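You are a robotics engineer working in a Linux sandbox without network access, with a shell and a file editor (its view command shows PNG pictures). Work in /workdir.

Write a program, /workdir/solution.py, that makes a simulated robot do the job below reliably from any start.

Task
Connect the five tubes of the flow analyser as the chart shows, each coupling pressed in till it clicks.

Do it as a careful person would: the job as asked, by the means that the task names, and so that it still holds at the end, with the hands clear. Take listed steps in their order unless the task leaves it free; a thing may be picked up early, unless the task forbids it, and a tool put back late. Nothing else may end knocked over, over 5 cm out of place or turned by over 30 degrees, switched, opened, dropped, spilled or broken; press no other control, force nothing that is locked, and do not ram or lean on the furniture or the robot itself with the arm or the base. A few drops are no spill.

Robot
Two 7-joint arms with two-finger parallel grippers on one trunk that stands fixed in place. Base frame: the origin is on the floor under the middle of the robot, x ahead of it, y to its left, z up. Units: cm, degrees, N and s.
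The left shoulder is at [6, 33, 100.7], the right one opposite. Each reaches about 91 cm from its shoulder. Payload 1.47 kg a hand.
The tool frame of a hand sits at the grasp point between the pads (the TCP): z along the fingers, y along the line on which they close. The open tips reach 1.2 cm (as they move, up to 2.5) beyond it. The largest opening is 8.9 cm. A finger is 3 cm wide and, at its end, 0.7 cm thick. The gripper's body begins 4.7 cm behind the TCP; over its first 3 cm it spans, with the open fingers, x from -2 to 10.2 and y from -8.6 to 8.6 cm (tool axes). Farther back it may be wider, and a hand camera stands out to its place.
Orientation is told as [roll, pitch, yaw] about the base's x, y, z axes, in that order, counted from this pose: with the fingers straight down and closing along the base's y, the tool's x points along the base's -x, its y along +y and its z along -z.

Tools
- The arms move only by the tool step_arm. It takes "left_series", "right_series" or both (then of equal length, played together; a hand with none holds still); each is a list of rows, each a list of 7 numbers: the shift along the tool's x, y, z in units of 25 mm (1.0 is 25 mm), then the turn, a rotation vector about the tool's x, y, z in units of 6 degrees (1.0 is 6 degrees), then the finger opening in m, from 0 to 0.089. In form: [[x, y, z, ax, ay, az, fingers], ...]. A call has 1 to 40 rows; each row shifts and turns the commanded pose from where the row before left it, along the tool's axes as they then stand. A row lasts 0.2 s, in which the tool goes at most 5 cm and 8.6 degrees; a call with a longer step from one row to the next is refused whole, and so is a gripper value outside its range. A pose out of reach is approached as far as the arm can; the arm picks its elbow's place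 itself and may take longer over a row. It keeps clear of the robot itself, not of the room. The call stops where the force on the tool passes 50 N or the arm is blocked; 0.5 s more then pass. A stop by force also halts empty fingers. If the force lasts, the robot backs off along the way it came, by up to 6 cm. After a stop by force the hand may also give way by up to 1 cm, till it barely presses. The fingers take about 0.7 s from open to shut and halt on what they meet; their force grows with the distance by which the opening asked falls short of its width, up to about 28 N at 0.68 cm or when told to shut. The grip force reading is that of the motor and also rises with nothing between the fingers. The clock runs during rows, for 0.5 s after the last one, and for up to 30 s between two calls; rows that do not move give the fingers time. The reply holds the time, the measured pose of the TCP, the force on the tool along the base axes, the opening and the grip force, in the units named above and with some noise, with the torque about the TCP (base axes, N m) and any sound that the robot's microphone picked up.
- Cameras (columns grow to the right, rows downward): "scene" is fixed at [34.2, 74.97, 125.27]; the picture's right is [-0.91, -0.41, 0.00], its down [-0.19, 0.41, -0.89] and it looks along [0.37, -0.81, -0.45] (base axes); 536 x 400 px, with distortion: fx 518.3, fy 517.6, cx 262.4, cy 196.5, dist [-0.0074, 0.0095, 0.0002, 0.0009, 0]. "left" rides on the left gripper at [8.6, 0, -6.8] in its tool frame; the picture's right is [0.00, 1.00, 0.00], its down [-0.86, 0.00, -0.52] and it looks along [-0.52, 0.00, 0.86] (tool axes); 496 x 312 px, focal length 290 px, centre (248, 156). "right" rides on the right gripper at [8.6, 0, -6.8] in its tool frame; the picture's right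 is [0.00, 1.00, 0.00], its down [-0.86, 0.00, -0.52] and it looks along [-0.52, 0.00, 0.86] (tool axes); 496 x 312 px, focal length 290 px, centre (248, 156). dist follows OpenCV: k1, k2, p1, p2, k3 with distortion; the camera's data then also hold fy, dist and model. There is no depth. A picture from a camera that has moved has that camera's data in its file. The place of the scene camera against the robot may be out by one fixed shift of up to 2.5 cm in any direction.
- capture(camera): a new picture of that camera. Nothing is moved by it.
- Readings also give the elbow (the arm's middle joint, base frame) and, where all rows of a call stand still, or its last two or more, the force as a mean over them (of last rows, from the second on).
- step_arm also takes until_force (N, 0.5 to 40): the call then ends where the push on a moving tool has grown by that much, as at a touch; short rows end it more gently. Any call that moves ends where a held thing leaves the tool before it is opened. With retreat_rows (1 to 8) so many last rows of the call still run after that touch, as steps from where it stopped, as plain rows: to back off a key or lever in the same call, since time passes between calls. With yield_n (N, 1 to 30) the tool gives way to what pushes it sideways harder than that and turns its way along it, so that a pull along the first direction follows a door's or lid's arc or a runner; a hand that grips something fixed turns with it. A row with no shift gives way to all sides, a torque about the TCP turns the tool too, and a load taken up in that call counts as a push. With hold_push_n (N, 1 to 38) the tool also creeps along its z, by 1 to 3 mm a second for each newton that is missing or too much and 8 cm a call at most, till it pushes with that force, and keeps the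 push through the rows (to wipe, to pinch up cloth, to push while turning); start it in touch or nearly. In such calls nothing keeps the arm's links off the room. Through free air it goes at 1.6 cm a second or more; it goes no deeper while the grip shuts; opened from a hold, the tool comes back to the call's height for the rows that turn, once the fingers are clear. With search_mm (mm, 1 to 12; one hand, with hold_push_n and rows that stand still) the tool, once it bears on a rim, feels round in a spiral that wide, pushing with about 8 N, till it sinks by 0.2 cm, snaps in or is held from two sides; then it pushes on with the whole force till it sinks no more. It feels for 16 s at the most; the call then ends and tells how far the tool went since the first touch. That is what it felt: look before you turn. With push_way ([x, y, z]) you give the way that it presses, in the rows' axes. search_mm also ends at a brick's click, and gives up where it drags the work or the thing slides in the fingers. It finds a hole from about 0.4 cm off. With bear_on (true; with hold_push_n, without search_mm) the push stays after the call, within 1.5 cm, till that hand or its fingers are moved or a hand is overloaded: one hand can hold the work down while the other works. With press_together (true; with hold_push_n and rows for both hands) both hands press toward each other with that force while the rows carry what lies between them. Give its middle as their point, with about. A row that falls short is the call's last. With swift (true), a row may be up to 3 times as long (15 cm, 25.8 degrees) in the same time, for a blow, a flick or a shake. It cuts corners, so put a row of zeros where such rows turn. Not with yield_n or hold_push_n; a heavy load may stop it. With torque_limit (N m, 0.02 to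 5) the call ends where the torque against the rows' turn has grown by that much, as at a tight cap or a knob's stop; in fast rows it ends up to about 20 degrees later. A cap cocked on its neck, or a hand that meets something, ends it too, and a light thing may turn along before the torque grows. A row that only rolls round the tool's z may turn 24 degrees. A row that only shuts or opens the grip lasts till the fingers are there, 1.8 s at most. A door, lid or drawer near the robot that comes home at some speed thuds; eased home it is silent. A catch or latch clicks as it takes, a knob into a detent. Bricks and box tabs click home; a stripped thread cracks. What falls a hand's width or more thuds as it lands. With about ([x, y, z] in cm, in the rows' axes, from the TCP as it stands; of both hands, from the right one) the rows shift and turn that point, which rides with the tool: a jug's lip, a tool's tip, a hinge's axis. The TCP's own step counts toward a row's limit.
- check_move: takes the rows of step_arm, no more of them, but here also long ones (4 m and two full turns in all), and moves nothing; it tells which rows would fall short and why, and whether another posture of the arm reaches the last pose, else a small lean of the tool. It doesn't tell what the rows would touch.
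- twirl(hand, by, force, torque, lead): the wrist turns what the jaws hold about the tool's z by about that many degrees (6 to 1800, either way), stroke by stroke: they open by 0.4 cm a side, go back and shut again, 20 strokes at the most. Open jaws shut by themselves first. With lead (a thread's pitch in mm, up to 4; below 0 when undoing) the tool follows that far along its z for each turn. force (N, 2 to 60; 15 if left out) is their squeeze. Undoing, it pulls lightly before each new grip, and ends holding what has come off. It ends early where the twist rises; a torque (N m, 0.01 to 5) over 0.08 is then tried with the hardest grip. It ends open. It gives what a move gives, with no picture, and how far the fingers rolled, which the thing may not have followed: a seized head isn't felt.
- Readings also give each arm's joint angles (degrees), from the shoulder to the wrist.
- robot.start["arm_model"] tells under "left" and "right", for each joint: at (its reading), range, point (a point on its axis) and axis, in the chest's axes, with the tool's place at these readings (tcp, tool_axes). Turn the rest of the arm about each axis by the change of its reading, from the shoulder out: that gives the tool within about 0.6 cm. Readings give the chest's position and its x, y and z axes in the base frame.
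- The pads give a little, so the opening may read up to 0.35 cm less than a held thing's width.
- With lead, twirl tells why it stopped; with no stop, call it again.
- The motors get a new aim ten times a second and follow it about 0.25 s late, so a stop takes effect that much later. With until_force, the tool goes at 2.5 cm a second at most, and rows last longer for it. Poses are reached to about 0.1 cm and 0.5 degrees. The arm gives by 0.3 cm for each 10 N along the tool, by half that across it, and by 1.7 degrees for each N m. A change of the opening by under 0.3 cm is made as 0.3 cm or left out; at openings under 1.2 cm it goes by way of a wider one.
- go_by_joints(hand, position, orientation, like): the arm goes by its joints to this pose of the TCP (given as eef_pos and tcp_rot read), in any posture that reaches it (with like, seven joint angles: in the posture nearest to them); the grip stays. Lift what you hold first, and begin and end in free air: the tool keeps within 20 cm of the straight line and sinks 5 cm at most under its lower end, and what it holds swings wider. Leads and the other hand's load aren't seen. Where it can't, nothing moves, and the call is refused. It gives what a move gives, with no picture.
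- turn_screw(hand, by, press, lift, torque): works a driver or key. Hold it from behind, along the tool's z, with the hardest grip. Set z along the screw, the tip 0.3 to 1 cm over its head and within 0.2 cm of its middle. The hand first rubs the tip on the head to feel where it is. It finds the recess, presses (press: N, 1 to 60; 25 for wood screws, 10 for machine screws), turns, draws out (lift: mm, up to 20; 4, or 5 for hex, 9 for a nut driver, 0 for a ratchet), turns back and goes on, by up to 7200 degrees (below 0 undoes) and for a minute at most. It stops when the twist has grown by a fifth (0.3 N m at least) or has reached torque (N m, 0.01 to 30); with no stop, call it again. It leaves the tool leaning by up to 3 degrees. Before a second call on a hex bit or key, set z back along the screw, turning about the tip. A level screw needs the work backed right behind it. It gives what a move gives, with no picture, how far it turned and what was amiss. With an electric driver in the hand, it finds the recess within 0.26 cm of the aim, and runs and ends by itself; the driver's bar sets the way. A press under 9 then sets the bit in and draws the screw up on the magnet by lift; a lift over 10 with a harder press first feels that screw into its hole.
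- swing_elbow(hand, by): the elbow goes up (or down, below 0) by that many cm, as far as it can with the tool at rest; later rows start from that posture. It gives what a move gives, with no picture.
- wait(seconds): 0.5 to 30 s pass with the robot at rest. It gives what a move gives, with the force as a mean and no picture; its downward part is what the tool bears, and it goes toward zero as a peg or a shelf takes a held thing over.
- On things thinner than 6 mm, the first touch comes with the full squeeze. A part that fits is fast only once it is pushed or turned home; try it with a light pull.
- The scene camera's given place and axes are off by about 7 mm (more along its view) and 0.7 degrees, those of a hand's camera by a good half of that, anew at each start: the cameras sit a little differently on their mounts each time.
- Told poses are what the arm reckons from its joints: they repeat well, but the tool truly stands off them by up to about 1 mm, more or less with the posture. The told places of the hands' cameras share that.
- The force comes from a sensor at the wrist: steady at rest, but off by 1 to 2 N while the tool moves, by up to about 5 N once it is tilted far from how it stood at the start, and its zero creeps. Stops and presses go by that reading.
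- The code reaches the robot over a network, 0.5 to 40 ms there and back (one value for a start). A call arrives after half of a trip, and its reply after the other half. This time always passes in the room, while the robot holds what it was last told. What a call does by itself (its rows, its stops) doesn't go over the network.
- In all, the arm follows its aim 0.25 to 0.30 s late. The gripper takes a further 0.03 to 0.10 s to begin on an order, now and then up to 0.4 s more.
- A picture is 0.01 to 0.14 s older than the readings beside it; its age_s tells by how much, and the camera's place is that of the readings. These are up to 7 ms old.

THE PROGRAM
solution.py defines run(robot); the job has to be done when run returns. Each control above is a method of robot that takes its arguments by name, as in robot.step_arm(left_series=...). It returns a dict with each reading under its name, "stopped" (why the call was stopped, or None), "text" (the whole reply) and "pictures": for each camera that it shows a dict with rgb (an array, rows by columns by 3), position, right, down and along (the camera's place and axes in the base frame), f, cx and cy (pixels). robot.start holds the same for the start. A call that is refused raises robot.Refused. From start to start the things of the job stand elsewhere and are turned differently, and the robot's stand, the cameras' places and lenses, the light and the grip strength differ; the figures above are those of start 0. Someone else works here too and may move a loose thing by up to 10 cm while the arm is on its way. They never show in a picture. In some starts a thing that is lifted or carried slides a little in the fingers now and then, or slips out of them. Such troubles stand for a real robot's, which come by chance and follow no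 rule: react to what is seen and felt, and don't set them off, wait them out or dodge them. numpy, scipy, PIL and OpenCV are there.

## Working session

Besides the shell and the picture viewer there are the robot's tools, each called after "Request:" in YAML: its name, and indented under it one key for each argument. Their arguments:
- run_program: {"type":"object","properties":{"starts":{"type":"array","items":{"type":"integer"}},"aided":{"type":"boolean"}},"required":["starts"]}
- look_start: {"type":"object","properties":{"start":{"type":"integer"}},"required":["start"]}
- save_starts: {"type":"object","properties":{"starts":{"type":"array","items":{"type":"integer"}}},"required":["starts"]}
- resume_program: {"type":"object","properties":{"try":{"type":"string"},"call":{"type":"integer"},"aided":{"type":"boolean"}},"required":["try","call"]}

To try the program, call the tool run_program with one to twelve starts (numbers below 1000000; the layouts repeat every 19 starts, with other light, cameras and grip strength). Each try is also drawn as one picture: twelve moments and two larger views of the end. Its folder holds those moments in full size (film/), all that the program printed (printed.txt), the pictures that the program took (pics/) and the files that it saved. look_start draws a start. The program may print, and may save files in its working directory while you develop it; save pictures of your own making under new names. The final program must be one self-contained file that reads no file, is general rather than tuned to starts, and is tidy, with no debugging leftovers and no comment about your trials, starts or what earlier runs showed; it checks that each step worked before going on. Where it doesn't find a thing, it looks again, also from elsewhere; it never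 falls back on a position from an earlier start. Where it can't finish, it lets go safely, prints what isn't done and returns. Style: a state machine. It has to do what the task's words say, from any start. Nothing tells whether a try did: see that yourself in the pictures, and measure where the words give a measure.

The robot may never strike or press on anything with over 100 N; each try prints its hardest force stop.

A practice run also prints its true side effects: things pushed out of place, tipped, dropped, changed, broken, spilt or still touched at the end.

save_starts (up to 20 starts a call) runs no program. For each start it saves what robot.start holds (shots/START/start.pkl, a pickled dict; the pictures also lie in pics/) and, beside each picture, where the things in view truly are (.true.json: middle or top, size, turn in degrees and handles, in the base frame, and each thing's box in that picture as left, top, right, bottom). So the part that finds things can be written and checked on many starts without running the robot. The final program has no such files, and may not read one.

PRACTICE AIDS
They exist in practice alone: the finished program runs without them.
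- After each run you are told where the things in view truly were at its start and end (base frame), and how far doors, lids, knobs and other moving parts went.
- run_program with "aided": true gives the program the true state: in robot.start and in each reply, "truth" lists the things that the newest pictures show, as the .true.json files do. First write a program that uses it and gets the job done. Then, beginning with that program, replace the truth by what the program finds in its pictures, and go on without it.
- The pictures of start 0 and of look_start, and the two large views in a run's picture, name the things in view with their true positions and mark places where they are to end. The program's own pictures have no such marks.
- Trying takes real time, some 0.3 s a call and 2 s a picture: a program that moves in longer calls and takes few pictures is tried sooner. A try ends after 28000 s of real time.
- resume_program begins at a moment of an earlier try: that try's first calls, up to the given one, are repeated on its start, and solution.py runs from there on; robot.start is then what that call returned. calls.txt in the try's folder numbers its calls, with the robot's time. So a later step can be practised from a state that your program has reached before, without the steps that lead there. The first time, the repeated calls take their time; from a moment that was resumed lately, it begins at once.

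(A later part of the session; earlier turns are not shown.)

```bash
cd /workdir; cat src/55_couplings.py; cat mk.py dev.py
```

```text
# ---------------------------------------------------------------- couplings
# A coupling's pose is the middle of its body and a frame: z the way its pin points, x the way its spigot does.

GOOD_FIT = 0.72


def outline(middle, axis, eye):
    """Points on the outline of a coupling's body as the eye sees it, and a weight for each."""
    along = ((eye - middle) * axis).sum(-1, keepdims=True)
    across = eye - middle - along * axis
    edge = np.arccos(np.minimum(1, BODY_RADIUS / (norm(across) + 1e-9)))[..., None]
    arc, ones = np.linspace(-0.9, 0.9, 10), np.ones(10)
    flank = np.minimum(1, edge / 0.8) * ones
    angles, levels, weights = [], [], []
    for end in (-1, 1):
        facing = end * along > BODY_HALF
        angles += [np.where(facing, np.pi + arc * (np.pi - edge), arc * edge), end * edge * ones]
        levels += [end * ones, arc]
        weights += [np.where(facing, 1, flank), flank]
    angles, levels, weights = (np.concatenate(part, axis=-1) for part in (angles, levels, weights))
    first, axis = unit(across)[..., None, :], axis[..., None, :]
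    rim = np.cos(angles)[..., None] * first + np.sin(angles)[..., None] * np.cross(axis, first)
    return middle[..., None, :] + BODY_HALF * levels[:, None] * axis + BODY_RADIUS * rim, weights


def misfits(view, colour, middle, axis, slack=0.0):
    """How many pixels the points of the body's outline lie outside the colour's edge, and a weight for each."""
    points, weights = outline(middle, axis, view.eye)
    pixels = view.project(points)[0] + slack
    return view.sample(view.edges(colour), pixels), weights * view.shows(pixels) * (1 - view.sample(view.fingers, pixels))


def fit_body(views, colour, guess, spread):
    """The pose near the guess whose outline fits the views, and the share of the outline that fits in each.

    spread tells how far off the guess may be: along its x, y and z, and round its x and y.
    """
    spread = np.concatenate([spread, np.full(2 * len(views) - 2, 1.5)])

    def pose(x):
        return guess[0] + guess[1] @ x[:3], guess[1] @ rotation([x[3], x[4], 0])

    def measure(x):
        middle, frame = pose(x)
        slacks = np.append(x[5:], [0, 0]).reshape(-1, 2)
        return np.array([misfits(v, colour, middle, frame[:, 2], s) for v, s in zip(views, slacks)]).swapaxes(0, 1)

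    def errors(x, weights, scale):
        off = measure(x)[0] / scale
        return np.concatenate([(0.7 * weights * np.sign(off) * np.sqrt(np.log1p(off ** 2))).ravel(), x / spread])

    x = np.zeros(len(spread))
    for scale in (2.5, 1.0):
        x = least_squares(errors, x, args=(measure(x)[1], scale), x_scale=spread, max_nfev=15, ftol=1e-3).x
    off, weights = measure(x)
    whole = np.array([outline(pose(x)[0], pose(x)[1][:, 2], view.eye)[1].sum() for view in views])
    leeway = np.array([[max(1.3, 0.07 * view.focal / norm(pose(x)[0] - view.eye))] for view in views])
    return pose(x), (weights * (np.abs(off) < leeway)).sum(axis=1) / np.maximum(weights.sum(axis=1), 0.7 * whole)


def meets_body(eye, rays, middle, axis, margin=0.0):
    """How far each unit ray from the eye goes till it meets the body (infinite if it misses), and whether it meets a face."""
    start = eye - middle
    height, climb = (start * axis).sum(-1), (rays * axis).sum(-1) + 1e-9
    a, b = 1 - climb ** 2 + 1e-9, (start * rays).sum(-1) - height * climb
    spread = b ** 2 - a * ((start ** 2).sum(-1) - height ** 2 - (BODY_RADIUS + margin) ** 2)
    root, half = np.sqrt(np.maximum(spread, 0)), (BODY_HALF + margin) / np.abs(climb)
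    wall, face = (-b - root) / a, -height / climb - half
    enters, leaves = np.maximum(wall, face), np.minimum((root - b) / a, half - height / climb)
    return np.where((spread > 0) & (enters < leaves), enters, np.inf), face > wall


def stub_evidence(view, colour, coupling, roots, ways, pale, coloured=()):
    """How well the view shows stubs that stick out of the body from these roots: pale at some distances, coloured at others."""
    middle, axis = coupling[0], coupling[1][:, 2]
    tint = view.tint(colour)
    typical = np.median(view.sample(tint, view.project(middle + np.linspace(-1.2, 1.2, 9)[:, None] * axis)[0]))
    points = roots[:, None] + ways[:, None] * np.array([*pale, *coloured])[:, None]
    rays, distance = unit(points - view.eye), norm(points - view.eye)
    across = unit(np.cross(rays, ways[:, None]))[..., None, :] * np.array([-0.52, -0.15, 0, 0.15, 0.52])[:, None]
    pixels = view.project(points[..., None, :] + across)[0]
    hue, grey = np.minimum(1, view.sample(tint, pixels) / max(typical, 0.2)), view.sample(view.grey, pixels)
    inner, outer = (meets_body(view.eye, rays, middle, axis, margin)[0] for margin in (-0.08, 0.1))
    shown = view.shows(pixels[..., 2, :]) * (1 - view.sample(view.fingers, pixels[..., 2, :]))
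    in_front, clear = np.isfinite(inner) & (inner > distance), np.isinf(outer)
    hole = np.interp(hue[..., ::4].max(axis=-1) - hue[..., 1:4].min(axis=-1), [0.1, 0.5], [-0.7, 2])
    contrast = np.abs(grey[..., 1:4, None] - grey[..., None, ::4]).min(axis=-1).max(axis=-1) / grey.mean(axis=-1)
    stub = np.interp(contrast, [0.03, 0.2], [-0.6, 0.8]) - 1.2 * np.clip(2 * hue[..., 2] - 0.8, 0, 1)
    tube = np.interp(hue[..., 1:4].max(axis=-1), [0.25, 0.65], [-1.3, 1.3])
    evidence = shown * np.where(np.arange(points.shape[1]) < len(pale), in_front * hole + clear * stub, clear * tube)
    return evidence.sum(axis=1) / len(pale)


def oriented(views, colour, coupling):
    """The coupling's pose, turned so that its pin and its spigot are where the views show them; and how sure that is."""
    turns = about(UP, np.linspace(-np.pi, np.pi, 72, endpoint=False))
    frames = coupling[1] @ np.concatenate([turns, about(X, np.pi) @ turns])
    pins, ways = frames[:, :, 2], frames[:, :, 0]
    score = 0.3 * ways[:, 2]
    for view in views:
        seen, (share,) = fit_body([view], colour, coupling, [0.15, 0.15, 0.15, 0.01, 0.01])
        pin = stub_evidence(view, colour, seen, seen[0] + BODY_HALF * pins, pins, (0.15, 0.4, 0.65, 0.9))
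        spigot = stub_evidence(view, colour, seen, seen[0] - SPIGOT_OFFSET * pins, ways, (0.87, 1.03, 1.2), (1.5, 1.7))
        score += np.interp(share, [0.2, 0.6], [0, 1]) * (pin + spigot)
    score = ndimage.uniform_filter1d(score.reshape(2, -1), 3, mode="wrap").ravel()
    best = frames[score.argmax()]
    rivals = (pins @ best[:, 2] < 0) | (ways @ best[:, 0] < 0.75)
    return (coupling[0], best), score.max() - score[rivals].max()


def find_couplings(views, colour, low, high):
    """The couplings of this colour that the views show between two corners.

    Each comes with how sure its orientation is, and with its support: about the number of views that show all its outline.
    """
    grid = np.stack(np.meshgrid(*(np.arange(a, b, 0.45) for a, b in zip(low, high))), axis=-1).reshape(-1, 3)
    score, solid = np.zeros(len(grid)), np.zeros(len(grid))
    for view in views:
        pixels, distance = view.project(grid)
        inside = -view.sample(view.edges(colour), pixels) * distance / view.focal
        shown = view.shows(pixels) & (view.sample(view.blind(colour), pixels) < 0.5)
        score += np.interp(inside, [-0.3, 0.3, 0.65, 1.0, 1.5], [-0.6, 0, 1, 1, 0]) * shown
        solid += shown & (inside > 0.4) & (inside < 1.3)
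        hopeful = score > -0.7
        grid, score, solid = grid[hopeful], score[hopeful], solid[hopeful]
    grid, score = (part[(solid >= 2) & (score > 0.8)] for part in (grid, score))
    rise = np.linspace(0, 0.997, 100)[:, None]
    axes = np.repeat(np.sqrt(1 - rise ** 2) * heading(2.4 * np.arange(100)) - rise * UP, 24, axis=0)
    found = []
    for _ in range(4):
        if not len(grid):
            break
        near = np.flatnonzero((norm(grid - grid[score.argmax()]) < 1.7) & (score > 0.6 * score.max()))
        middles = grid[np.resize(near, len(axes))] + 0.2 * np.sin(np.outer(np.arange(len(axes)), [1.1, 1.7, 2.3]))
        cost = 0.0
        for view in views:
            off, weights = misfits(view, colour, middles, axes)
            off *= norm(middles - view.eye)[:, None] / view.focal
            cost += (weights * np.interp(off, [-0.4, 0, 0.4], [0, -1, 0.7])).sum(axis=1)
        fits = []
        while len(fits) < 3 and not any(np.sum(shares > GOOD_FIT) == len(views) for _, shares in fits):
            best = cost.argmin()
            cost[(np.abs(axes @ axes[best]) > 0.88) & (norm(middles - middles[best]) < 1.2)] = np.inf
            fits.append(fit_body(views, colour, (middles[best], frame_from(axes[best], UP)), [1, 1, 1, 0.5, 0.5]))
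        coupling, shares = max(fits, key=lambda fit: fit[1].sum())
        spent = norm(grid - grid[score.argmax()]) < 1.2
        if np.sort(shares)[-2] > 0.5 and shares.sum() > 1.25:
            found.append((*oriented(views, colour, coupling), shares.sum()))
            spent |= norm(grid - coupling[0]) < 2.2
        grid, score = grid[~spent], score[~spent]
    return found


def shows_coupling(views, colour, place):
    """Whether two or more of the views show something of this colour and as thick as a coupling at this place."""
    depths = [-v.sample(v.edges(colour), pixels) * distance / v.focal * v.shows(pixels)
              for v in views for pixels, distance in [v.project(place[None])]]
    return np.sum(np.array(depths) > 0.35) >= 2


def grip_pose(coupling, slant, turn):
    """The tool pose that holds a coupling by its top end, with its spigot in the gap between the fingers.

    The fingers slant from its axis toward the side of the hand's camera; turn is 0 where the spigot is on that side too.
    """
    middle, frame = coupling
    fingers = frame @ about(UP, turn) @ about(Y, slant)
    tips = middle + (1 - np.abs(np.sin(slant)))[..., None] * frame[..., 2]
    return tips - apply(fingers, FINGER_TIP * UP - np.multiply.outer(np.clip(2 * slant, -0.5, 0.5), X)), fingers


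def upright(port, height, ways):
    """The poses of a coupling with its pin's tip this high over the port and its spigot heading these ways."""
    return np.tile(port + (height + TIP_OFFSET) * UP, (len(ways), 1)), frame_from(-UP, heading(ways))


class Load:
    """A coupling in a hand, with its pose in the tool frame."""

    def __init__(self, hand, colour, tool, coupling):
        self.hand, self.colour = hand, colour
        self.middle = (coupling[0] - tool[0]) @ tool[1] * [1, 0, 1]
        self.frame = frame_from(coupling[1][:, 2] @ tool[1] * [1, 0, 1], coupling[1][:, 0] @ tool[1])

    def coupling(self, tool):
        return tool[0] + tool[1] @ self.middle, tool[1] @ self.frame

    def tool(self, coupling):
        frame = coupling[1] @ self.frame.T
        return coupling[0] - apply(frame, self.middle), frame

    def measure(self, view, random, least):
        """Tells how far the body has slid, by a view of this hand's camera; and corrects the pose if that is this much."""
        eye, count = (view.eye - view.tool[0]) @ view.tool[1], 3000
        sights = (self.middle - eye) @ about(Y, np.linspace(-0.27, 0.27, 120))
        rays = unit(sights[:, None] + np.outer([-0.6, -0.48, -0.36, 0.36, 0.48, 0.6], Y)).reshape(-1, 3)
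        tint = view.sample(view.tint(self.colour), view.project(view.eye + rays @ view.tool[1].T)[0])
        coloured = np.interp(tint / max(0.3, np.percentile(tint, 90)), [0.25, 0.5], [0, 1])
        slides = random.normal(0, 1, (count, 3)) * random.choice([0.15, 0.3, 0.5], (count, 1))
        frames = about(Y, 0.25 * slides[:, 1]) @ self.frame
        middles = self.middle + slides * [1, 0, 1] + 0.8 * (frames[:, :, 2] - self.frame[:, 2])
        distance, face = meets_body(eye, rays, middles[:, None], frames[:, None, :, 2])
        score = (np.isfinite(distance) * (coloured - np.where(face, 0.5, 1.2) * (1 - coloured))).sum(axis=1)
        weights = np.exp((score - score.max()) / 5)
        slide = weights @ middles / weights.sum() - self.middle
        if norm(slide) > least:
            self.middle, self.frame = self.middle + slide, frame_from(weights @ frames[:, :, 2], self.frame[:, 0])
        return norm(slide)

    def hold(self):
        """The tube as it hangs from this coupling."""
        return Hold(self.hand, self.colour, self.middle, [(self.frame[:, 0], TUBE_LENGTH + SPIGOT_REACH)], self)


class Hold:
    """A tube that hangs from a hand, which pinches it or holds one of its couplings, the load.

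    Each free end is taken for a stiff arm on a springy joint just outside the fingers, which its coupling's weight bends.
    """

    STIFF_LENGTH = 6.0

    def __init__(self, hand, colour, point, ends, load=None):
        """point is where the tube is held, and ends has the way and the length of each free end, in the tool frame."""
        self.hand, self.colour, self.point, self.ends, self.load = hand, colour, point, ends, load

    @property
    def longest(self):
        return max(length for _, length in self.ends)

    def place(self, tool):
        return tool[0] + apply(tool[1], self.point)

    @staticmethod
    def stub(length):
        return np.interp(length, [4, 14], [2.0, 3.5])

    def joint(self, tool, end):
        way, length = end
        return self.place(tool) + self.stub(length) * apply(tool[1], way)

    def hanging(self, tool, end):
        """About where this end's coupling hangs."""
        way, length = end
        reach = 0.85 * (length + SPIGOT_REACH - self.stub(length))
        return self.joint(tool, end) + reach * unit(apply(tool[1], way) - (reach / self.STIFF_LENGTH) ** 2 * UP)

    def strands(self, tool):
        """Points along the free ends."""
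        return np.concatenate([np.linspace(self.joint(tool, end), self.hanging(tool, end), 10, axis=-2) for end in self.ends], axis=-2)

    def swung(self, coupling, start, goals):
        """Where the first end's coupling comes to hang as the hand goes from start to each goal."""
        end, turn = self.ends[0], goals[1] @ start[1].T
        arm = coupling[0] - self.joint(start, end)
        droop, way = (norm(arm) / self.STIFF_LENGTH) ** 2, unit(arm)
        stretch = droop * -way[2] + np.sqrt(max(0, 1 - droop ** 2 * (1 - way[2] ** 2)))
        trust = np.interp(droop, [0.8, 2.5], [1, 0])
        unloaded = unit(trust * unit(stretch * way + droop * UP) + (1 - trust) * start[1] @ end[0])
        before, after = unit(unloaded - droop * UP), unit(turn @ unloaded - droop * UP)
        turn = tipping(turn @ unloaded, after) @ turn @ tipping(before, unloaded)
        return self.joint(goals, end) + turn @ arm, turn @ coupling[1]
"""python3 mk.py [final] [stop=NAME] [tmax=S] [setbacks=N] [resume=RUN:CALL]"""
import sys,glob,pickle,zlib,base64
o=dict(a.split('=') for a in sys.argv[1:] if '=' in a)
src=''.join(open(f).read() for f in sorted(glob.glob('/workdir/src/*.py')))
if 'final' not in sys.argv:
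    res=''
    if 'resume' in o:
        d,n=o['resume'].split(':'); f=open(sorted(glob.glob('/workdir/runs/%s*'%d))[0]+'/states.pkl','rb'); L=[]
        while True:
            try: L.append(pickle.load(f))
            except EOFError: break
        e=[x for x in L if x[0]==int(n)][int(o.get('k',0))]; print('resume at',e[:2]); res=base64.b64encode(zlib.compress(pickle.dumps(e))).decode()
    src+=open('/workdir/dev.py').read()+'_STOP, _TMAX, _SETBACKS = %r, %s, %s\n_RESUME = %r\n'%(o.get('stop'),o.get('tmax',4000),o.get('setbacks',99),res)
compile(src,'s','exec'); open('/workdir/solution.py','w').write(src); print(len(src.splitlines()),'lines')


# ======== DEV ========
import pickle as _pk, time as _time, sys as _sys, os as _os, traceback as _tb, builtins as _bi, copy as _copy, io as _io
np.set_printoptions(precision=2, suppress=True, linewidth=200)
_out = [None]
def print(*a):
    if _out[0] is None: _out[0] = open('debug.txt', 'w')
    _bi.print(*a, file=_out[0], flush=True)
class _Log:
    def __init__(self, robot, n=0):
        self.r = robot; self.start = robot.start; self.Refused = robot.Refused; self.n = n; self.t0 = _time.time()
        self.f = open('log.pkl', 'wb'); _pk.dump(('start', {}, robot.start), self.f); self.t = robot.start.get('t', 0); self.truth = None
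    def __getattr__(self, name):
        fn = getattr(self.r, name)
        def call(**kw):
            self.n += 1
            try:
                rep = fn(**kw)
            except self.Refused as e:
                _pk.dump((name, kw, 'REFUSED ' + str(e)), self.f); self.f.flush()
                print('   [%d] %s REFUSED %s' % (self.n, name, str(e)[:100])); raise
            _pk.dump((name, kw, rep), self.f); self.f.flush()
            self.t = rep.get('t', self.t); self.truth = rep.get('truth', self.truth)
            if name == 'go_by_joints':
                d = np.array(rep[kw['hand'] + '_joint angles']) - kw['like']
                if np.abs(d).max() > 12: print('   [%d] posture off' % self.n, d.round())
            if rep.get('stopped') or rep.get('heard') or 'out of reach' in rep.get('text', ''):
                print('   [%d] t%.0f %s stopped=%s heard=%s %s' % (self.n, self.t, name, str(rep.get('stopped'))[11:90], rep.get('heard'), 'OUT OF REACH' if 'out of reach' in rep.get('text', '') else ''), rep.get('right the tool went', ''), *[l for l in rep.get('text', '').split('\n') if 'first touch' in l])
            return rep
        return call
class _P(_pk.Pickler):
    def persistent_id(self, o):
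        if isinstance(o, _Log): return 'robot'
        if isinstance(o, type) and globals().get(o.__name__) is o: return 'cls:' + o.__name__
        if isinstance(o, View): return ('view', o.n)
class _U(_pk.Unpickler):
    def persistent_load(self, p):
        if p == 'robot': return self.robot
        if isinstance(p, tuple): return p
        return globals()[p[4:]]
_look = Rig.look
def _look2(self, hand):
    v = _look(self, hand); v.n = self.robot.n; v.truth = self.robot.truth; return v
Rig.look = _look2
def _true(job, c):
    T = [t for t in (job.rig.robot.truth or []) if t['name'] == job_colour(job) + ' coupling']
    if not T: return ''
    t = min(T, key=lambda t: norm(np.array(t['centre']) - c[0]))
    mid = np.array(t['centre']) - 0.3 * c[1][:, 0] - 0.62 * c[1][:, 2]
    return 'err %s tilt %.0f/%s yaw %.0f/%s' % ((c[0] - mid) @ c[1], np.degrees(np.arccos(-c[1][2, 2])), t.get('tilt'), np.degrees(bearing(c[1][:, 1])) % 180, t.get('yaw'))
def job_colour(job): return (job.load or job.hold).colour
_fit = fit_body
def fit_body(views, colour, guess, spread):
    c, s = _fit(views, colour, guess, spread)
    if 0.2 < spread[0] < 1: print('     fit', s, 'moved', (c[0] - guess[0]) @ guess[1], np.degrees(turn_between(guess[1], c[1]) @ guess[1]).round())
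    return c, s
_meas = Load.measure
def _meas2(self, view, random, least):
    r = _meas(self, view, random, least); print('     slid %.2f' % r); return r
Load.measure = _meas2
_ta = Job.try_again
_close = Job.close_on
def _close2(self, hand, p):
    print('     pinch', p.tube.colour, hand, 'at', self.analyser.to_local(p.point), 'cost %.1f from_end %.1f side %d tilt %.0f' % (p.cost, p.from_end, p.near_side, np.degrees(np.arccos(-p.pose[1][2, 2]))), p.in_tool)
    try: _close(self, hand, p)
    finally: print('     closed w', self.rig.width(hand), 'off', (self.rig.pose(hand)[0] - p.pose[0]) @ p.pose[1])
Job.close_on = _close2
_pres = Job.presentation
def _pres2(self, s):
    r = _pres(self, s)
    print('     presentation', r[0], *(() if r[0] == np.inf else ('roll %.0f' % np.degrees(r[2]), 'fingers', r[1][1][:, 2], 'to', self.analyser.to_local(r[3][0]), 'pin', r[3][1][:, 2])))
    return r
Job.presentation = _pres2
def _run(self, state=None):
    state = state or self.find_analyser; log = self.rig.robot; f = open('states.pkl', 'wb'); t0 = _time.time()
    while state:
        b = _io.BytesIO(); _P(b).dump(self); _pk.dump((log.n, state.__name__, b.getvalue()), f); f.flush()
        print('== %s [%d] t%.0f real%.0f' % (state.__name__, log.n, log.t, _time.time() - t0))
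        name = state.__name__
        if name == _STOP or log.t > _TMAX: break
        try:
            before = self.coupling
            state = state()
            if name == 'inspect' and self.coupling is not None:
                if before is not None: print('     vs predicted', self.coupling[0] - before[0], np.degrees(turn_between(before[1], self.coupling[1])).round(), 'views', len(self.views))
                tool = self.rig.pose(self.hold.hand); c = self.coupling
                print('     at', self.analyser.to_local(c[0]), 'pin', c[1][:, 2], 'spigot', c[1][:, 0], 'vs hang', c[0] - self.hold.hanging(tool, self.hold.ends[0]), 'len %.1f' % self.hold.ends[0][1], _true(self, c), 'views', len(self.views))
            if name in ('take', 'plug') and self.load:
                port = self.port_of(self.load.colour, self.load.hand); cc = self.load.coupling(self.rig.pose(self.load.hand))
                print('     port', port + 1, self.load.hand, 'in hand', self.load.middle, 'slant %.0f%s' % (np.degrees(np.arctan2(-self.load.frame[0, 2], self.load.frame[2, 2])), '+' if self.load.frame[0, 0] > 0 else '-'), 'way %.0f' % np.degrees(bearing(cc[1][:, 0])) if name == 'plug' else '', 'w', self.rig.width(self.load.hand), 'at', self.analyser.to_local(cc[0]) - PORTS[port])
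            if name == 'survey': print('     seated', sorted(k + 1 for k in self.seated), {c: (len(t.points), len(t.bodies)) for c, t in self.tubes.items()})
        except Setback as setback:
            print('SETBACK', setback); _bi.print('t%.0f' % log.t, setback); self.setbacks += 1; state = self.recover
            if self.setbacks > _SETBACKS: break
    _bi.print('seated', len(self.seated), 'setbacks', self.setbacks, 't', round(log.t))
def run(robot):
    try:
        if _RESUME:
            import base64, zlib
            n, name, blob = _pk.loads(zlib.decompress(base64.b64decode(_RESUME))); log = _Log(robot, n)
            u = _U(_io.BytesIO(blob)); u.robot = log; job = u.load(); job.views = []
            if 'left_eef_pos' in robot.start: job.rig.state = robot.start
            _run(job, getattr(job, name))
        else: _run(Job(_Log(robot)))
    except Exception:
        print(_tb.format_exc()); _bi.print(_tb.format_exc()[-600:])
```

```bash
cd /workdir; cat dbg.sh; grep '^==' runs/019_start39*/debug.txt | tr '\n' ' '; cat fake.py
```

```text
#!/bin/bash
# dbg.sh RUN [from] [to] : compact debug output
grep -v -E "^ +fit|^== (calib|read_ch|find_an|present|let_go|carry)|vs predicted|closed w" runs/$1/debug.txt | sed -E 's/step_arm stopped=//; s/the force on the tool changed by as much as was asked; *[a-z]* *[a-z]*//; s/heard=None//; s/ real[0-9]*//; s/it sank and bears again, or is held from two sides; the com*//; s/the [a-z]* tool went since the first touch/went/; s/ vs hang \[[^]]*\]//; s/ err \[[^]]*\] tilt [^ ]* yaw [^ ]*//; s/go_by_joints REFUSED.*/REF/; s/row [0-9]* \((.)[a-z]* hand\):/\1/; s/(\.[0-9])[0-9]+/\1/g; s/ in hand .* slant/ slant/; s/ w 1\.. at .*//; s/ fingers \[[^]]*\]//; s/  */ /g; s/\[ /[/g; s/.(red|orange|yellow|green|blue).: //g' | cut -c1-190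 | awk '/^==/{printf "\n%s",$0;next}{printf " |%s",$0}' | sed 's/^== //' | sed -n "${2:-1},${3:-999}p"
== find_analyser [0] t0 real0 == calibrate [3] t6 real13 == read_chart [13] t16 real39 == survey [18] t22 real53 == pinch [35] t41 real103 == lift [43] t58 real140 == dangle [45] t70 real201 == inspect [46] t83 real269 == present [59] t100 real354 == inspect [60] t109 real394 == present [65] t112 real412 == take [65] t112 real413 == hand_over [74] t125 real463 == dangle [78] t147 real563 == inspect [79] t151 real580 == present [85] t157 real608 == inspect [86] t166 real643 == present [97] t180 real694 == take [97] t180 real695 == carry [107] t198 real757 == plug [108] t215 real834 == leave [112] t223 real880 == carry [118] t236 real924 == plug [119] t243 real954 == leave [123] t252 real996 == survey [127] t261 real1014 == pinch [147] t281 real1070 == lift [156] t297 real1107 == dangle [158] t313 real1175 == inspect [159] t318 real1192 == present [168] t332 real1246 == inspect [169] t342 real1281 == present [175] t350 real1319 == take [175] t350 real1319 == hand_over [185] t365 real1384 == dangle [189] t374 real1424 == inspect [190] t383 real1460 == present [200] t396 real1517 == inspect [201] t405 real1553 == present [207] t411 real1584 == take [207] t411 real1585 == carry [217] t426 real1661 == plug [218] t444 real1743 == leave [222] t451 real1787 == carry [227] t463 real1840 == plug [228] t467 real1860 == leave [232] t477 real1905 == survey [235] t484 real1929 == pinch [254] t505 real1984 == lift [262] t526 real2031 == dangle [264] t539 real2083 == inspect [265] t552 real2139 == present [274] t568 real2214 == inspect [277] t586 real2282 == present [283] t592 real2309 == take [283] t592 real2309 == hand_over [293] t609 real2383 == recover [294] t620 real2439 == survey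 [300] t653 real2559 == pinch [322] t685 real2626 == lift [330] t702 real2659 == dangle [332] t723 real2733 == inspect [333] t726 real2747 == present [339] t734 real2781 == take [339] t734 real2782 == hand_over [348] t748 real2834 == dangle [351] t756 real2866 == inspect [352] t765 real2902 == recover [369] t796 real3052 == survey [373] t833 real3199 """kinematic dry run of the planners: python3 fake.py layouts..."""
from off import *
import time,traceback
S=build(); np.set_printoptions(suppress=True,linewidth=200,precision=1)
class Fake:
    class Refused(Exception): pass
    def __init__(s,st):
        s.start=dict(st); s.st=dict(st); s.t=0; s.arms=S.Rig(s).arms; s.q={h:np.radians(st[h+'_joint angles']) for h in S.HANDS}; s.shut=lambda h:0; s.mingap=99
    def reply(s,**k):
        for h in S.HANDS:
            p,f,_,_=s.arms[h].forward(s.q[h][None]); s.st[h+'_eef_pos']=p[0].tolist(); s.st[h+'_tcp_rot']=S.angles_from_frame(f[0]).tolist(); s.st[h+'_joint angles']=np.degrees(s.q[h]).tolist()
        return {**s.st,'stopped':None,'text':'','heard':None,'t':s.t,**k}
    def go_by_joints(s,hand,like,**k):
        if like[5]<-20: print('   J6',round(like[5]))
        s.q[hand]=np.radians(like); s.t+=2.3; return s.reply()
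    def step_arm(s,**k):
        text=''; dt=0
        for h in S.HANDS:
            rows=k.get(h+'_series')
            if not rows: continue
            p,f,_,_=s.arms[h].forward(s.q[h][None]); d=0.5
            for r in rows:
                assert S.norm(np.array(r[:3]))<=2 and S.norm(np.array(r[3:6]))<=1.43,r
                p=p+f[0]@r[:3]*2.5; f=f@S.rotation(np.radians(6)*np.array(r[3:6])); d+=max(0.2,S.norm(np.array(r[:3])) if 'until_force' in k else 0)
                q,ok=s.arms[h].inverse(p,f,s.q[h][None],5); s.q[h]=q[0]
                if not ok[0]: text='out of reach'; print('   OUT OF REACH',h); break
            s.st[h+'_gripper_width']=s.shut(h) if r[6]==0 else r[6]*100; dt=max(dt,d)
        s.t+=dt
        return s.reply(text=text,heard='snap' if 'search_mm' in k else None)
class Dummy:
    def __init__(s,rig,h): s.tool=rig.pose(h); s.eye=s.tool[0]+s.tool[1]@S.CAMERA_AT
S.Rig.look=lambda s,h:Dummy(s,h)
S.Pinch.offset=lambda s,v:np.zeros(3); S.Load.measure=lambda s,*v:0; S.Analyser.offset=lambda s,v:np.zeros(3)
S.fit_body=lambda v,c,g,s:(g,[1]); S.pin_evidence=lambda *a:1; S.oriented=lambda v,c,k:(k,5)
def trial(k,seed=0,verbose=1):
    st,V,A=calibrated(S,k); r=Fake(st); job=S.Job(r); rig=job.rig; job.analyser=A; rig.room.boxes.update(room_of(S,V,A).boxes); rnd=np.random.default_rng(seed)
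    job.chart=dict(red=(0,3),yellow=(1,4),blue=(2,5),green=(6,7),orange=(8,9)); W=[V[i] for i in (0,1,4,5,6,9,10,11)]
    T={c:S.Tube(W,c,rig.room,73.1,87) for c in S.COLOURS}; E=S.Tube(W[:2],'red',rig.room,99,99.1) if 0 else None
    def survey():
        if len(job.seated)==10: return job.finish
        n=[job.look(h,*p) for h in S.HANDS for p in job.SURVEY]
        if not job.seated and verbose: print('  eyes',[None if v is None else A.to_local(v.eye).round().astype(int).tolist() for v in n])
        job.tubes={c:t if job.open_ports(c) else S.Tube(W[:2],c,rig.room,102,102.5) for c,t in T.items()}; job.note_loose_things(); return job.pinch
    job.survey=survey
    rest={}
    def truth():
        h=job.hold; end=h.ends[0]; tool=rig.pose(h.hand); key=(id(h),end[1]); keep.append(h)
        if key not in rest:
            side,L=end; d=S.unit(side+rnd.normal(0,0.3,3))
            pin=S.about(d,np.array(rnd.choice([-1,1])*np.pi/2+rnd.normal(0,0.5 if L<9 else 3)))@S.UP
            f=S.frame_from(pin-(pin@d)*d,-d); f=S.rotation(rnd.normal(0,0.3,3))@f
            rest[key]=d,f,(L+1.35-h.stub(L))*rnd.uniform(0.8,1),rnd.uniform(4.8,7.5)
        d,f,reach,ell=rest[key]; d=tool[1]@d; l=S.unit(d-(reach/ell)**2*S.UP)
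        return h.joint(tool,end)+reach*l,S.tipping(d,l)@tool[1]@f
    keep=[]
    S.find_couplings=lambda *a:[(truth(),5,3)]
    costs=[]; _p=job.presentation
    def pres(s):
        r=_p(s); costs.append(r[0]); return r
    job.presentation=pres
    state=survey; o=[]; cur=['']
    def shut(h):
        if job.load and job.load.hand==h: return 1.5
        if job.hold and job.hold.hand==h: return 1.5 if job.hold.load else 0.3
        return {'pinch':0.3,'take':1.5}.get(cur[0],0)
    r.shut=shut
    while state:
        name=cur[0]=state.__name__; t=time.time()
        try: state=state()
        except S.Setback as e:
            o.append('\n     SETBACK(%s) %s\n   '%(name,e)); job.setbacks+=1; c=(job.load or job.hold); state=job.recover
            if c is None: break
            for n in job.chart[c.colour]: job.note_seated(n,c.colour)
        if name=='pinch' and job.hold: o.append('\n   %s %s %.0f:'%(job.hold.colour,job.hold.hand,job.hold.ends[-1][1]))
        if name=='inspect' and job.coupling: o.append('L%.0f/%.0f°'%(job.hold.ends[0][1],np.degrees(np.arccos(-job.coupling[1][2,2]))))
        if name=='present': o.append('P%.0f(%s)'%(time.time()-t,','.join('%.0f'%c for c in costs))); costs.clear()
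        if name in('ease','change_ends','try_again'): o.append(name.upper())
        if name=='take' and job.load: o.append('take%s s%.0f%s'%((A.to_local(job.load.coupling(rig.pose(job.load.hand))[0])-S.PORTS[job.port_of(job.load.colour,job.load.hand)]).round().astype(int).tolist(),np.degrees(np.arctan2(-job.load.frame[0,2],job.load.frame[2,2])),'+' if job.load.frame[0,0]>0 else '-'))
        if name=='plug' and job.load: o.append('way%.0f%s'%(np.degrees(S.bearing(job.load.coupling(rig.pose(job.load.hand))[1][:,0])),'e' if job.hold else ''))
    print(k,' '.join(o),'\n   t',round(r.t))
if __name__=='__main__':
    for k in sys.argv[1:]:
        t=time.time(); trial(int(k)); print('   real',round(time.time()-t))
```

```bash
cd /workdir; cat src/45_analyser.py; cat off.py ed.py
```

```text
# ---------------------------------------------------------------- the analyser

def dark_spots(view, level):
    """The pixels at which the view shows a small dark spot on a plain bright ground at this level."""
    scale, low, high = 8, np.array([40.0, -60.0]), np.array([95.0, 50.0])
    x, y = np.meshgrid(*(np.arange(a, b, 1 / scale) for a, b in zip(low, high)), indexing="ij")
    pixels = view.project(np.stack([x, y, np.full_like(x, level)], axis=-1))[0].astype(np.float32)
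    flat = cv2.GaussianBlur(cv2.remap(view.grey, pixels, None, cv2.INTER_LINEAR), (0, 0), 0.9)
    ring = cv2.circle(np.zeros((15, 15), np.uint8), (7, 7), 7, 1, 1)
    dimmest, brightest = cv2.erode(flat, ring), cv2.dilate(flat, ring)
    peaks = (flat == cv2.erode(flat, np.ones((9, 9)))) & (dimmest > 0.45)
    peaks &= (dimmest - flat > 0.07) & (dimmest - flat > 0.6 * (brightest - dimmest))
    spots = []
    for row, column in np.argwhere(peaks[6:-6, 6:-6]) + 6:
        near = np.s_[row - 5:row + 6, column - 5:column + 6]
        weight = np.maximum(0, 0.7 * dimmest[row, column] + 0.3 * flat[row, column] - flat[near])
        spots.append((pixels[near] * weight[..., None]).sum(axis=(0, 1)) / weight.sum())
    spots = np.array(spots, float).reshape(-1, 2)
    return spots[view.sample(view.chroma, spots) < 0.12]


def rows_of_ten(marks, shortest, longest):
    """Rows of ten evenly spaced places, left to right, on which six or more of these level marks lie.

    Gives for each row its places and the index of the mark at each place, or -1.
    """
    rows = {}
    for a, b in itertools.permutations(marks, 2):
        step = b - a
        if not (shortest < norm(step) < longest and -step[1] > 0.8 * norm(step)):
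            continue
        for tolerance in (0.15, 0.1, 0.07):
            places = np.round((marks - a) @ step / (step @ step))
            near = norm(marks - a - places[:, None] * step) < tolerance * norm(step)
            near = np.flatnonzero(near & (np.abs(places) < 10))
            if len(set(places[near])) < 2:
                break
            step, a = np.polyfit(places[near], marks[near], 1)
        at = dict(zip(places[near], near))
        for first in range(-9, 1):
            index = tuple(at.get(first + k, -1) for k in range(10))
            if index.count(-1) <= 4:
                rows[index] = a + (first + np.arange(10))[:, None] * step
    return [(places, np.array(index)) for index, places in rows.items()]


def scaled_row(view, places, pitch):
    """The middle and the turn of a row with this pitch that the view shows at these places."""
    step = places[1] - places[0]
    return view.eye + (places.mean(axis=0) - view.eye) * pitch / norm(step), wrap(bearing(step) + np.pi / 2)


def find_analyser(view):
    """The analyser as this view shows it: a row of ten ports with the blue band behind it. None if it doesn't."""
    level = view.eye[2] - 40
    blue = (view.rgb[..., 2] - view.rgb[..., 0] > 0.06).astype(float)
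    band = np.array([[u, v, 0] for u in (4.2, 4.8, 5.4) for v in np.linspace(-19.5, 19.5, 118)])
    best, found = 0.0, None
    for places, index in rows_of_ten(view.on_level(dark_spots(view, level), level), 3, 5):
        analyser = Analyser(*scaled_row(view, places, PORT_PITCH))
        pixels, _ = view.project(analyser.to_base(band))
        share = view.sample(blue, pixels).mean()
        score = share + 0.01 * (index >= 0).sum()
        if view.shows(pixels).all() and share > 0.25 and score > best:
            best, found = score, analyser
    return found


def read_chart(view):
    """The ports of each colour, read off the chart's row of dots, and that row's middle and turn. None if unclear."""
    radius = 0.62 * view.focal / 36
    ring = 2.0 * radius * heading(np.linspace(0, 2 * np.pi, 24, endpoint=False))[:, :2]
    pixels, colours = [], []
    for colour, mask in view.masks.items():
        inside = cv2.GaussianBlur(cv2.distanceTransform(mask.astype(np.uint8), cv2.DIST_L2, 5), (0, 0), 1.0)
        peaks = np.argwhere((inside == cv2.dilate(inside, np.ones((9, 9)))) & (inside > 0.45 * radius))[:, ::-1]
        for pixel in peaks[view.sample(mask.astype(float), peaks[:, None] + ring).mean(axis=1) < 0.25]:
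            pixels.append(pixel)
            colours.append(colour)
    if len(pixels) < 10:
        return None
    for places, index in rows_of_ten(view.on_level(np.array(pixels), view.eye[2] - 25), 2.5, 5.5):
        ports = {c: tuple(k for k in range(10) if index[k] >= 0 and colours[index[k]] == c) for c in COLOURS}
        if all(len(pair) == 2 for pair in ports.values()):
            return (ports, *scaled_row(view, places, CHART_PITCH))
    return None


def finger_tip_pixel(views):
    """Where one camera's views with shut fingers show the near edge of their tips, or None."""
    dark = np.max([v.grey for v in views], axis=0) < 0.3
    _, labels = cv2.connectedComponents(cv2.morphologyEx(dark.astype(np.uint8), cv2.MORPH_CLOSE, np.ones((1, 9))))
    fingers = (labels == labels[-30, labels.shape[1] // 2]) & (labels > 0)
    rows = np.flatnonzero(fingers.sum(axis=1) > 18)
    if not len(rows) or fingers[rows[0] + 3:rows[0] + 9].sum(axis=1).max() > 50:
        return None
    return np.array([np.nonzero(fingers[rows[0] + 3:rows[0] + 9])[1].mean(), rows[0] - 0.5])


class Analyser:
    """Where the analyser stands. Its ports also serve as the marks by which the cameras are calibrated."""

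    def __init__(self, middle, turn):
        self.middle, self.turn = middle, turn

    @property
    def axes(self):
        return rotation([0, 0, self.turn])

    def to_base(self, local):
        return self.middle + np.asarray(local, float) @ self.axes.T

    def to_local(self, points):
        return (points - self.middle) @ self.axes

    def furnish(self, room):
        for name, (low, high) in FIXTURES.items():
            room.put(name, low, high, self.middle, self.axes)

    def sightings(self, view, gate):
        """The numbers of the ports that the view shows, and their pixels."""
        spots = dark_spots(view, self.middle[2])
        if not len(spots):
            return np.zeros(0, int), spots
        apart = norm(self.to_base(PORTS)[:, None] - view.on_level(spots, self.middle[2]))
        seen = np.flatnonzero(apart.min(axis=1) < gate)
        return seen, spots[apart.argmin(axis=1)[seen]]

    def offset(self, view):
        """How far off their known places the view shows the ports."""
        seen, pixels = self.sightings(view, 0.7)
        if len(seen) < 2:
            return np.zeros(3)
        return np.median(view.on_level(pixels, self.middle[2]) - self.to_base(PORTS[seen]), axis=0)

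    def calibrate(self, views):
        """Fits the analyser's place and the cameras' mounts to the ports and finger tips in these views."""
        cameras = list(dict.fromkeys(v.camera for v in views))
        shut = [[v for v in views if v.camera is c and v.opening < 0.2] for c in cameras]
        tips = [(group[0], finger_tip_pixel(group)) for group in shut if len(group) > 1]
        tips = [(view, pixel) for view, pixel in tips if pixel is not None]
        spread = np.tile([0.3, 0.3, 0.3, 0.006, 0.006, 0.006], len(cameras))
        count = 4 + len(spread)

        def errors(x, sightings):
            self.middle, self.turn = x[:3], x[3]
            for camera, mount in zip(cameras, x[4:count].reshape(-1, 6)):
                camera.mount = mount
            out, ports = [x[4:count] / spread, x[count:] / 0.06], self.to_base(PORTS)
            for view, slack, (seen, pixels) in zip(views, x[count:].reshape(-1, 3), sightings):
                view.settle()
                out.append((view.project(ports[seen] + slack)[0] - pixels).ravel() / 0.3)
            for view, pixel in tips:
                out.append((view.project(view.tool[0] + view.tool[1] @ [1.5, 0, FINGER_TIP - 0.05])[0] - pixel) / 1.2)
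            return np.concatenate(out)

        x = np.concatenate([self.middle, [self.turn], *(c.mount for c in cameras), np.zeros(3 * len(views))])
        for gate in (1.6, 0.5):
            sightings = [self.sightings(view, gate) for view in views]
            x = least_squares(errors, x, args=(sightings,), loss="soft_l1", f_scale=2, x_scale="jac", max_nfev=20).x
            errors(x, sightings)


def put_chart(room, middle, turn):
    room.put("chart", *CHART_BOARD, middle, rotation([0, 0, turn]) @ rotation([0, CHART_LEAN, 0]))

import pickle,glob,numpy as np,cv2,sys,importlib,types
from tools import grid
def build(parts=None):
    src=''.join(open(f).read() for f in sorted(glob.glob('/workdir/src/*.py')))
    m=types.ModuleType('S'); open('/tmp/S.py','w').write(src); exec(compile(src,'/tmp/S.py','exec'),m.__dict__); sys.modules['S']=m; return m
def readlog(d):
    out=[]
    with open(d+'/log.pkl','rb') as f:
        while True:
            try: out.append(pickle.load(f))
            except Exception: break
    return out
def rundir(s): return sorted(glob.glob('/workdir/runs/*_start%d'%s))[-1]
def shots(d):
    """list of (hand, picture, state, truth)"""
    L=readlog(d); st=L[0][2]; out=[]
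    for name,kw,rep in L[1:]:
        if isinstance(rep,str): continue
        if name=='capture': out.append((kw['camera'],rep['pictures'][kw['camera']],st,rep.get('truth')))
        elif 'left_eef_pos' in rep: st=rep
    return L[0][2],out
SURVEY={s-38:sorted(glob.glob('/workdir/runs/01[345]_start%d'%s))[0] for s in range(38,57)}
def views_of(S,d):
    st,sh=shots(d); cams={h:S.Camera(h) for h in S.HANDS}; V=[]
    for h,p,s,t in sh:
        v=S.View(p,cams[h],(np.array(s[h+'_eef_pos']),S.frame_from_angles(s[h+'_tcp_rot'])),s[h+'_gripper_width']); v.truth=t; v.raw=p['rgb']; v.state=s; V.append(v)
    return st,V
def calibrated(S,k):
    st,V=views_of(S,SURVEY[k]); m,t,mounts=pickle.load(open('/workdir/v/cal.pkl','rb'))[k]
    for v in V: v.camera.mount=mounts[v.camera.hand]; v.settle()
    return st,V,S.Analyser(m,t)
def ortho(v,A,u0,u1,v0,v1,w,ppc,ticks=0):
    U,W=np.meshgrid(np.arange(u1,u0,-1/ppc),np.arange(v1,v0,-1/ppc),indexing='ij')
    px=v.project(A.to_base(np.stack([U,W,np.full_like(U,w)],-1)))[0].astype(np.float32)
    im=cv2.remap((np.clip(v.rgb,0,1)*255).astype(np.uint8)[...,::-1].copy(),px,None,cv2.INTER_CUBIC)
    if ticks:
        for u in np.arange(np.ceil(u0/ticks)*ticks,u1,ticks):
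            r=int((u1-u)*ppc); cv2.line(im,(0,r),(8,r),(0,255,255),1); cv2.putText(im,'%g'%u,(9,r+4),0,0.35,(0,255,255),1)
        for u in np.arange(np.ceil(v0/ticks)*ticks,v1,ticks):
            r=int((v1-u)*ppc); cv2.line(im,(r,0),(r,8),(0,255,255),1); cv2.putText(im,'%g'%u,(r-8,19),0,0.35,(0,255,255),1)
    return im
BGR=dict(zip(("red","orange","yellow","green","blue"),[(0,0,255),(0,140,255),(0,230,230),(0,220,0),(255,120,0)]))
def room_of(S,V,A):
    R=S.Room(); A.furnish(R)
    c=S.read_chart(V[3]) or S.read_chart(V[8]) or (None,A.to_base([30,0,7.5]),0)
    S.put_chart(R,c[1],c[2]); return R
class Plan:
    """top view with a side view below"""
    def __init__(s,A,S,v0=-50,v1=48,ppc=10,u0=-17,u1=30,h=14):
        s.A,s.v1,s.ppc,s.u1,s.u0,s.h=A,v1,ppc,u1,u0,h; s.im=np.full((int((u1-u0+h)*ppc),int((v1-v0)*ppc),3),30,np.uint8)
        for n,(lo,hi) in S.FIXTURES.items():
            cv2.rectangle(s.im,s.top(lo),s.top(hi),(90,90,90),1)
            if n not in('table','wall'): cv2.rectangle(s.im,s.side(lo),s.side(hi),(70,70,70),1)
    def top(s,l): return int((s.v1-l[1])*s.ppc),int((s.u1-l[0])*s.ppc)
    def side(s,l): return int((s.v1-l[1])*s.ppc),int((s.u1-s.u0+s.h-6-l[2])*s.ppc)
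    def dots(s,P,col,r=1,th=-1):
        for l in s.A.to_local(np.reshape(P,(-1,3))):
            cv2.circle(s.im,s.top(l),r,col,th); cv2.circle(s.im,s.side(l),r,col,th)
    def line(s,P,col,th=1):
        L=s.A.to_local(np.reshape(P,(-1,3)))
        for f in (s.top,s.side): cv2.polylines(s.im,[np.array([f(l) for l in L],np.int32)],False,col,th)
import io,os
np.set_printoptions(suppress=True,linewidth=200,precision=2)
class Run:
    """a dev run: log, job states, views by call number"""
    def __init__(s,S,name):
        s.S=S; s.d=sorted(glob.glob('/workdir/runs/%s*'%name))[0]; s.L=readlog(s.d); s.states=[]
        with open(s.d+'/states.pkl','rb') as f:
            while True:
                try: s.states.append(pickle.load(f))
                except Exception: break
        s.off=s.states[0][0]
    def state_at(s,n):
        return next(r for _,_,r in s.L[n-s.off::-1] if not isinstance(r,str) and 'left_eef_pos' in r)
    def view(s,n,job):
        _,kw,rep=s.L[n-s.off]; h=kw['camera']; st=s.state_at(n); S=s.S
        v=S.View(rep['pictures'][h],job.rig.cameras[h],(np.array(st[h+'_eef_pos']),S.frame_from_angles(st[h+'_tcp_rot'])),st[h+'_gripper_width']); v.n=n; v.truth=rep.get('truth'); v.raw=rep['pictures'][h]['rgb']; return v
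    def job(s,n,k=0):
        e=[x for x in s.states if x[0]>=n][k]; S=s.S
        class U(pickle.Unpickler):
            def persistent_load(u,p): return None if p=='robot' else p if isinstance(p,tuple) else getattr(S,p[4:])
        j=U(io.BytesIO(e[2])).load(); j.state_name=e[1]; j.n=e[0]
        j.views=[s.view(v[1],j) for v in j.views if v[1]>s.off]
        return j
    def views(s,a,b,job): return [s.view(n,job) for n in range(a,b+1) if n-s.off<len(s.L) and s.L[n-s.off][0]=='capture']
def bgr(v): return (np.clip(v.rgb,0,1)*255).astype(np.uint8)[...,::-1].copy()
def crop(S,v,colour,at,cs=(),half=45,z=3,mask=True):
    c=v.project(np.array(at,float))[0]; M=np.array([[z,0,z*(half-c[0])],[0,z,z*(half-c[1])]]); size=(2*half*z,)*2
    im=cv2.warpAffine(bgr(v),M,size,flags=cv2.INTER_CUBIC)
    if mask:
        m=cv2.warpAffine(v.edges(colour).astype(np.float32),M,size,borderValue=9)<0
        cv2.drawContours(im,cv2.findContours(m.astype(np.uint8),cv2.RETR_LIST,cv2.CHAIN_APPROX_NONE)[0],-1,(255,0,255),1)
    P=lambda p:tuple(((v.project(p)[0]-c+half)*z).astype(int))
    for m,f in cs:
        for p,w in zip(*S.outline(m,f[:,2],v.eye)):
            if w>.5: cv2.circle(im,P(p),1,(255,255,0),-1)
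        cv2.line(im,P(m+1.5*f[:,2]),P(m+2.75*f[:,2]),(0,255,0),1); cv2.line(im,P(m+.75*f[:,0]),P(m+2*f[:,0]),(255,255,255),1)
    return im
def case(S,f):
    c=types.SimpleNamespace(**pickle.load(open(f,'rb'))); c.name=os.path.basename(f)[:-4]; cams={h:S.Camera(h) for h in S.HANDS}
    for h in cams: cams[h].gains,cams[h].mount=c.cams[h]
    c.all=[]
    for n,h,p,st,t in c.raw:
        v=S.View(p,cams[h],(np.array(st[h+'_eef_pos']),S.frame_from_angles(st[h+'_tcp_rot'])),st[h+'_gripper_width']); v.n=n; v.truth=t; c.all.append(v)
    c.views=c.all[:c.count]; c.A=S.Analyser(*c.A); c.room=S.Room(); c.room.boxes=c.boxes
    T=[t for v in c.views[::-1] for t in (v.truth or []) if t['name']==c.colour+' coupling']; c.true=[]
    for t in T:
        if all(S.norm(np.array(t['centre'])-u['centre'])>1 for u in c.true): c.true.append(t)
    return c
def sheet(ims,cols,out='v/a.png',s=1,labels=None): grid(ims,out,cols,s,labels=labels)
def traces(S,k):
    m,t,boxes,D=pickle.load(open('/workdir/v/traces%d.pkl'%(k%2),'rb'))[k]; A=S.Analyser(m,t); R=S.Room(); R.boxes=boxes; T={}
    for c,d in D.items(): T[c]=S.Tube.__new__(S.Tube); T[c].__dict__=d
    return A,R,T
def sub(f,a,b,n=1):
    s=open(f).read(); assert s.count(a)>=1,(f,a); open(f,'w').write(s.replace(a,b) if n==0 else s.replace(a,b,n))
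def between(f,a,b,new):
    s=open(f).read(); i=s.index(a); j=s.index(b,i) if b else len(s); open(f,'w').write(s[:i]+new+s[j:])
H,M,A,R,V,N,T,C,J=['/workdir/src/'+f for f in ('00_head.py','10_math.py','20_arm.py','30_rig.py','40_view.py','45_analyser.py','50_tubes.py','55_couplings.py','60_job.py')]
```

```bash
cd /workdir; cat t_pinch.py t_gap.py; grep -h -o 'slant [-0-9]*[+-] way [-0-9]*' runs/019_*/debug.txt | tr '\n' ';'
```

```text
from off import *
import time
S=build(); part=int(sys.argv[1]); alone='alone' in sys.argv
class R0: pass
for k in range(part,19,2):
    A,R,T=traces(S,k); r=R0(); r.start=readlog(SURVEY[k])[0][2]; j=S.Job(r); j.rig.room.boxes.update(R.boxes); j.analyser=A; o=[]; t=time.time()
    for c,tb in T.items():
        e=S.Tube.__new__(S.Tube); e.points=e.body_points=np.zeros((0,3))
        j.tubes={c:tb,'x':e} if alone else T
        op=j.pinch_options(tb)
        if not op: o.append(c[0]+' NONE'); continue
        cost,h,q,p=min(op,key=lambda x:x[0])
        o.append('%s%s c%.0f e%.0f t%d%s'%(c[0],h[0],cost,p.from_end,np.degrees(np.arccos(-p.pose[1][2,2])),' @%s d%.2f'%(A.to_local(p.point).round().astype(int).tolist(),S.FINGER_TIP-p.in_tool[2]) if cost>5 else ''))
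    print(k,' | '.join(o),round(time.time()-t,1))
from off import *
S=build(); ims=[];lab=[]
for a in sys.argv[1:]:
    k,side=int(a[:-1]),a[-1]; st,V,A=calibrated(S,k)
    v=V[4] if side=='l' else V[9]
    c=[w for w in V if w.camera.hand[0]==side]; 
    v=min(c,key=lambda w:S.norm(A.to_local(w.eye)-[14,20*(1 if side=='l' else -1),34]))
    ims.append(ortho(v,A,-14,28,10 if side=='l' else -42,42 if side=='l' else -10,-4.5,9,0)); lab.append(a)
grid(ims,'v/a.png',5,1,labels=lab)
slant 49- way -142;slant 20+ way 0;slant -3- way 21;slant 20+ way 15;slant 60- way -156;slant 60+ way 70;slant 43- way 142;slant 20+ way -7;slant 3+ way -7;slant 49+ way 15;slant 60+ way 0;slant 60+ way -1;
```

```bash
cd /workdir; export OMP_NUM_THREADS=1; python3 t_gap.py 2l 2r 3l 3r 10l 10r 4l 4r 7l 7r; (python3 t_pinch.py 0 alone > /tmp/p0.txt &  python3 t_pinch.py 1 alone > /tmp/p1.txt; wait); cat /tmp/p0.txt /tmp/p1.txt | sort -n
```

```text
0 rl c1 e7 t0 | or c5 e5 t25 | yl c3 e8 t31 | gr c1 e5 t0 | bl c3 e12 t9 5.3
1 rl c4 e8 t16 | or c3 e5 t9 | yl c4 e12 t25 | gr c5 einf t14 | bl c1 e6 t29 3.8
2 rl c3 e7 t14 | or c2 e6 t31 | y NONE | gr c4 e8 t32 | bl c5 e11 t29 3.3
3 rl c5 e10 t14 | or c4 e6 t39 | y NONE | gr c3 e8 t16 | bl c3 e5 t16 3.2
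4 rl c4 e6 t14 | or c1 e7 t31 | yl c8 e4 t29 @[4, 23, -1] d0.17 | gr c0 e5 t0 | bl c1 e5 t9 3.7
5 rl c3 e11 t32 | or c2 e5 t9 | yl c1 e7 t25 | gr c2 einf t0 | bl c1 e5 t0 4.7
6 rl c1 e5 t9 | or c1 e7 t14 | yl c5 e9 t49 @[10, 44, -4] d0.40 | gr c5 e2 t0 | bl c1 e7 t9 4.4
7 rl c5 e8 t48 @[21, 20, 0] d0.90 | or c3 e7 t0 | yr c11 e2 t39 @[-5, 21, -4] d0.17 | gr c2 e6 t9 | bl c1 e5 t0 3.8
8 rl c6 e6 t48 @[20, 42, -5] d0.17 | or c8 e7 t49 @[22, -19, -5] d0.28 | yl c3 e12 t31 | gr c1 e7 t9 | bl c2 e6 t29 2.8
9 rl c3 e9 t29 | or c1 e5 t0 | yl c3 e8 t29 | gr c14 e12 t31 @[11, -23, -5] d0.17 | bl c1 e5 t0 4.7
10 rl c1 e6 t0 | ol c3 e7 t14 | y NONE | gr c0 e7 t9 | bl c1 e9 t0 4.6
11 rl c4 e6 t39 | or c3 e7 t29 | yl c2 e8 t0 | gr c2 e6 t16 | bl c1 e8 t0 4.1
12 rl c7 e6 t32 @[21, 18, -3] d0.90 | or c0 e5 t0 | yl c3 e8 t25 | gr c5 e9 t14 @[7, -26, -3] d0.28 | bl c1 e5 t0 3.5
13 rl c6 e5 t29 @[16, 22, -4] d0.28 | or c3 e5 t32 | yl c1 e5 t0 | gr c2 e5 t29 | bl c0 e7 t0 4.4
14 rl c4 e11 t39 | or c1 e6 t0 | yl c2 e8 t25 | gr c1 e6 t25 | bl c3 e6 t0 4.4
15 rl c6 e9 t39 @[16, 29, -2] d0.90 | or c5 e5 t31 @[0, -15, 0] d0.17 | yl c4 e8 t29 | gr c1 e5 t9 | bl c1 e7 t0 4.3
16 rl c3 e24 t14 | or c0 e6 t0 | yl c1 e7 t0 | gr c1 e5 t14 | bl c3 e5 t9 4.9
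17 rl c1 e6 t0 | ol c3 e7 t14 | yl c1 e6 t25 | gr c3 e3 t0 | bl c2 e5 t0 4.9
18 rl c1 e7 t14 | or c1 e5 t25 | yl c3 e8 t0 | gr c1 e5 t9 | br c2 e6 t29 4.6
```

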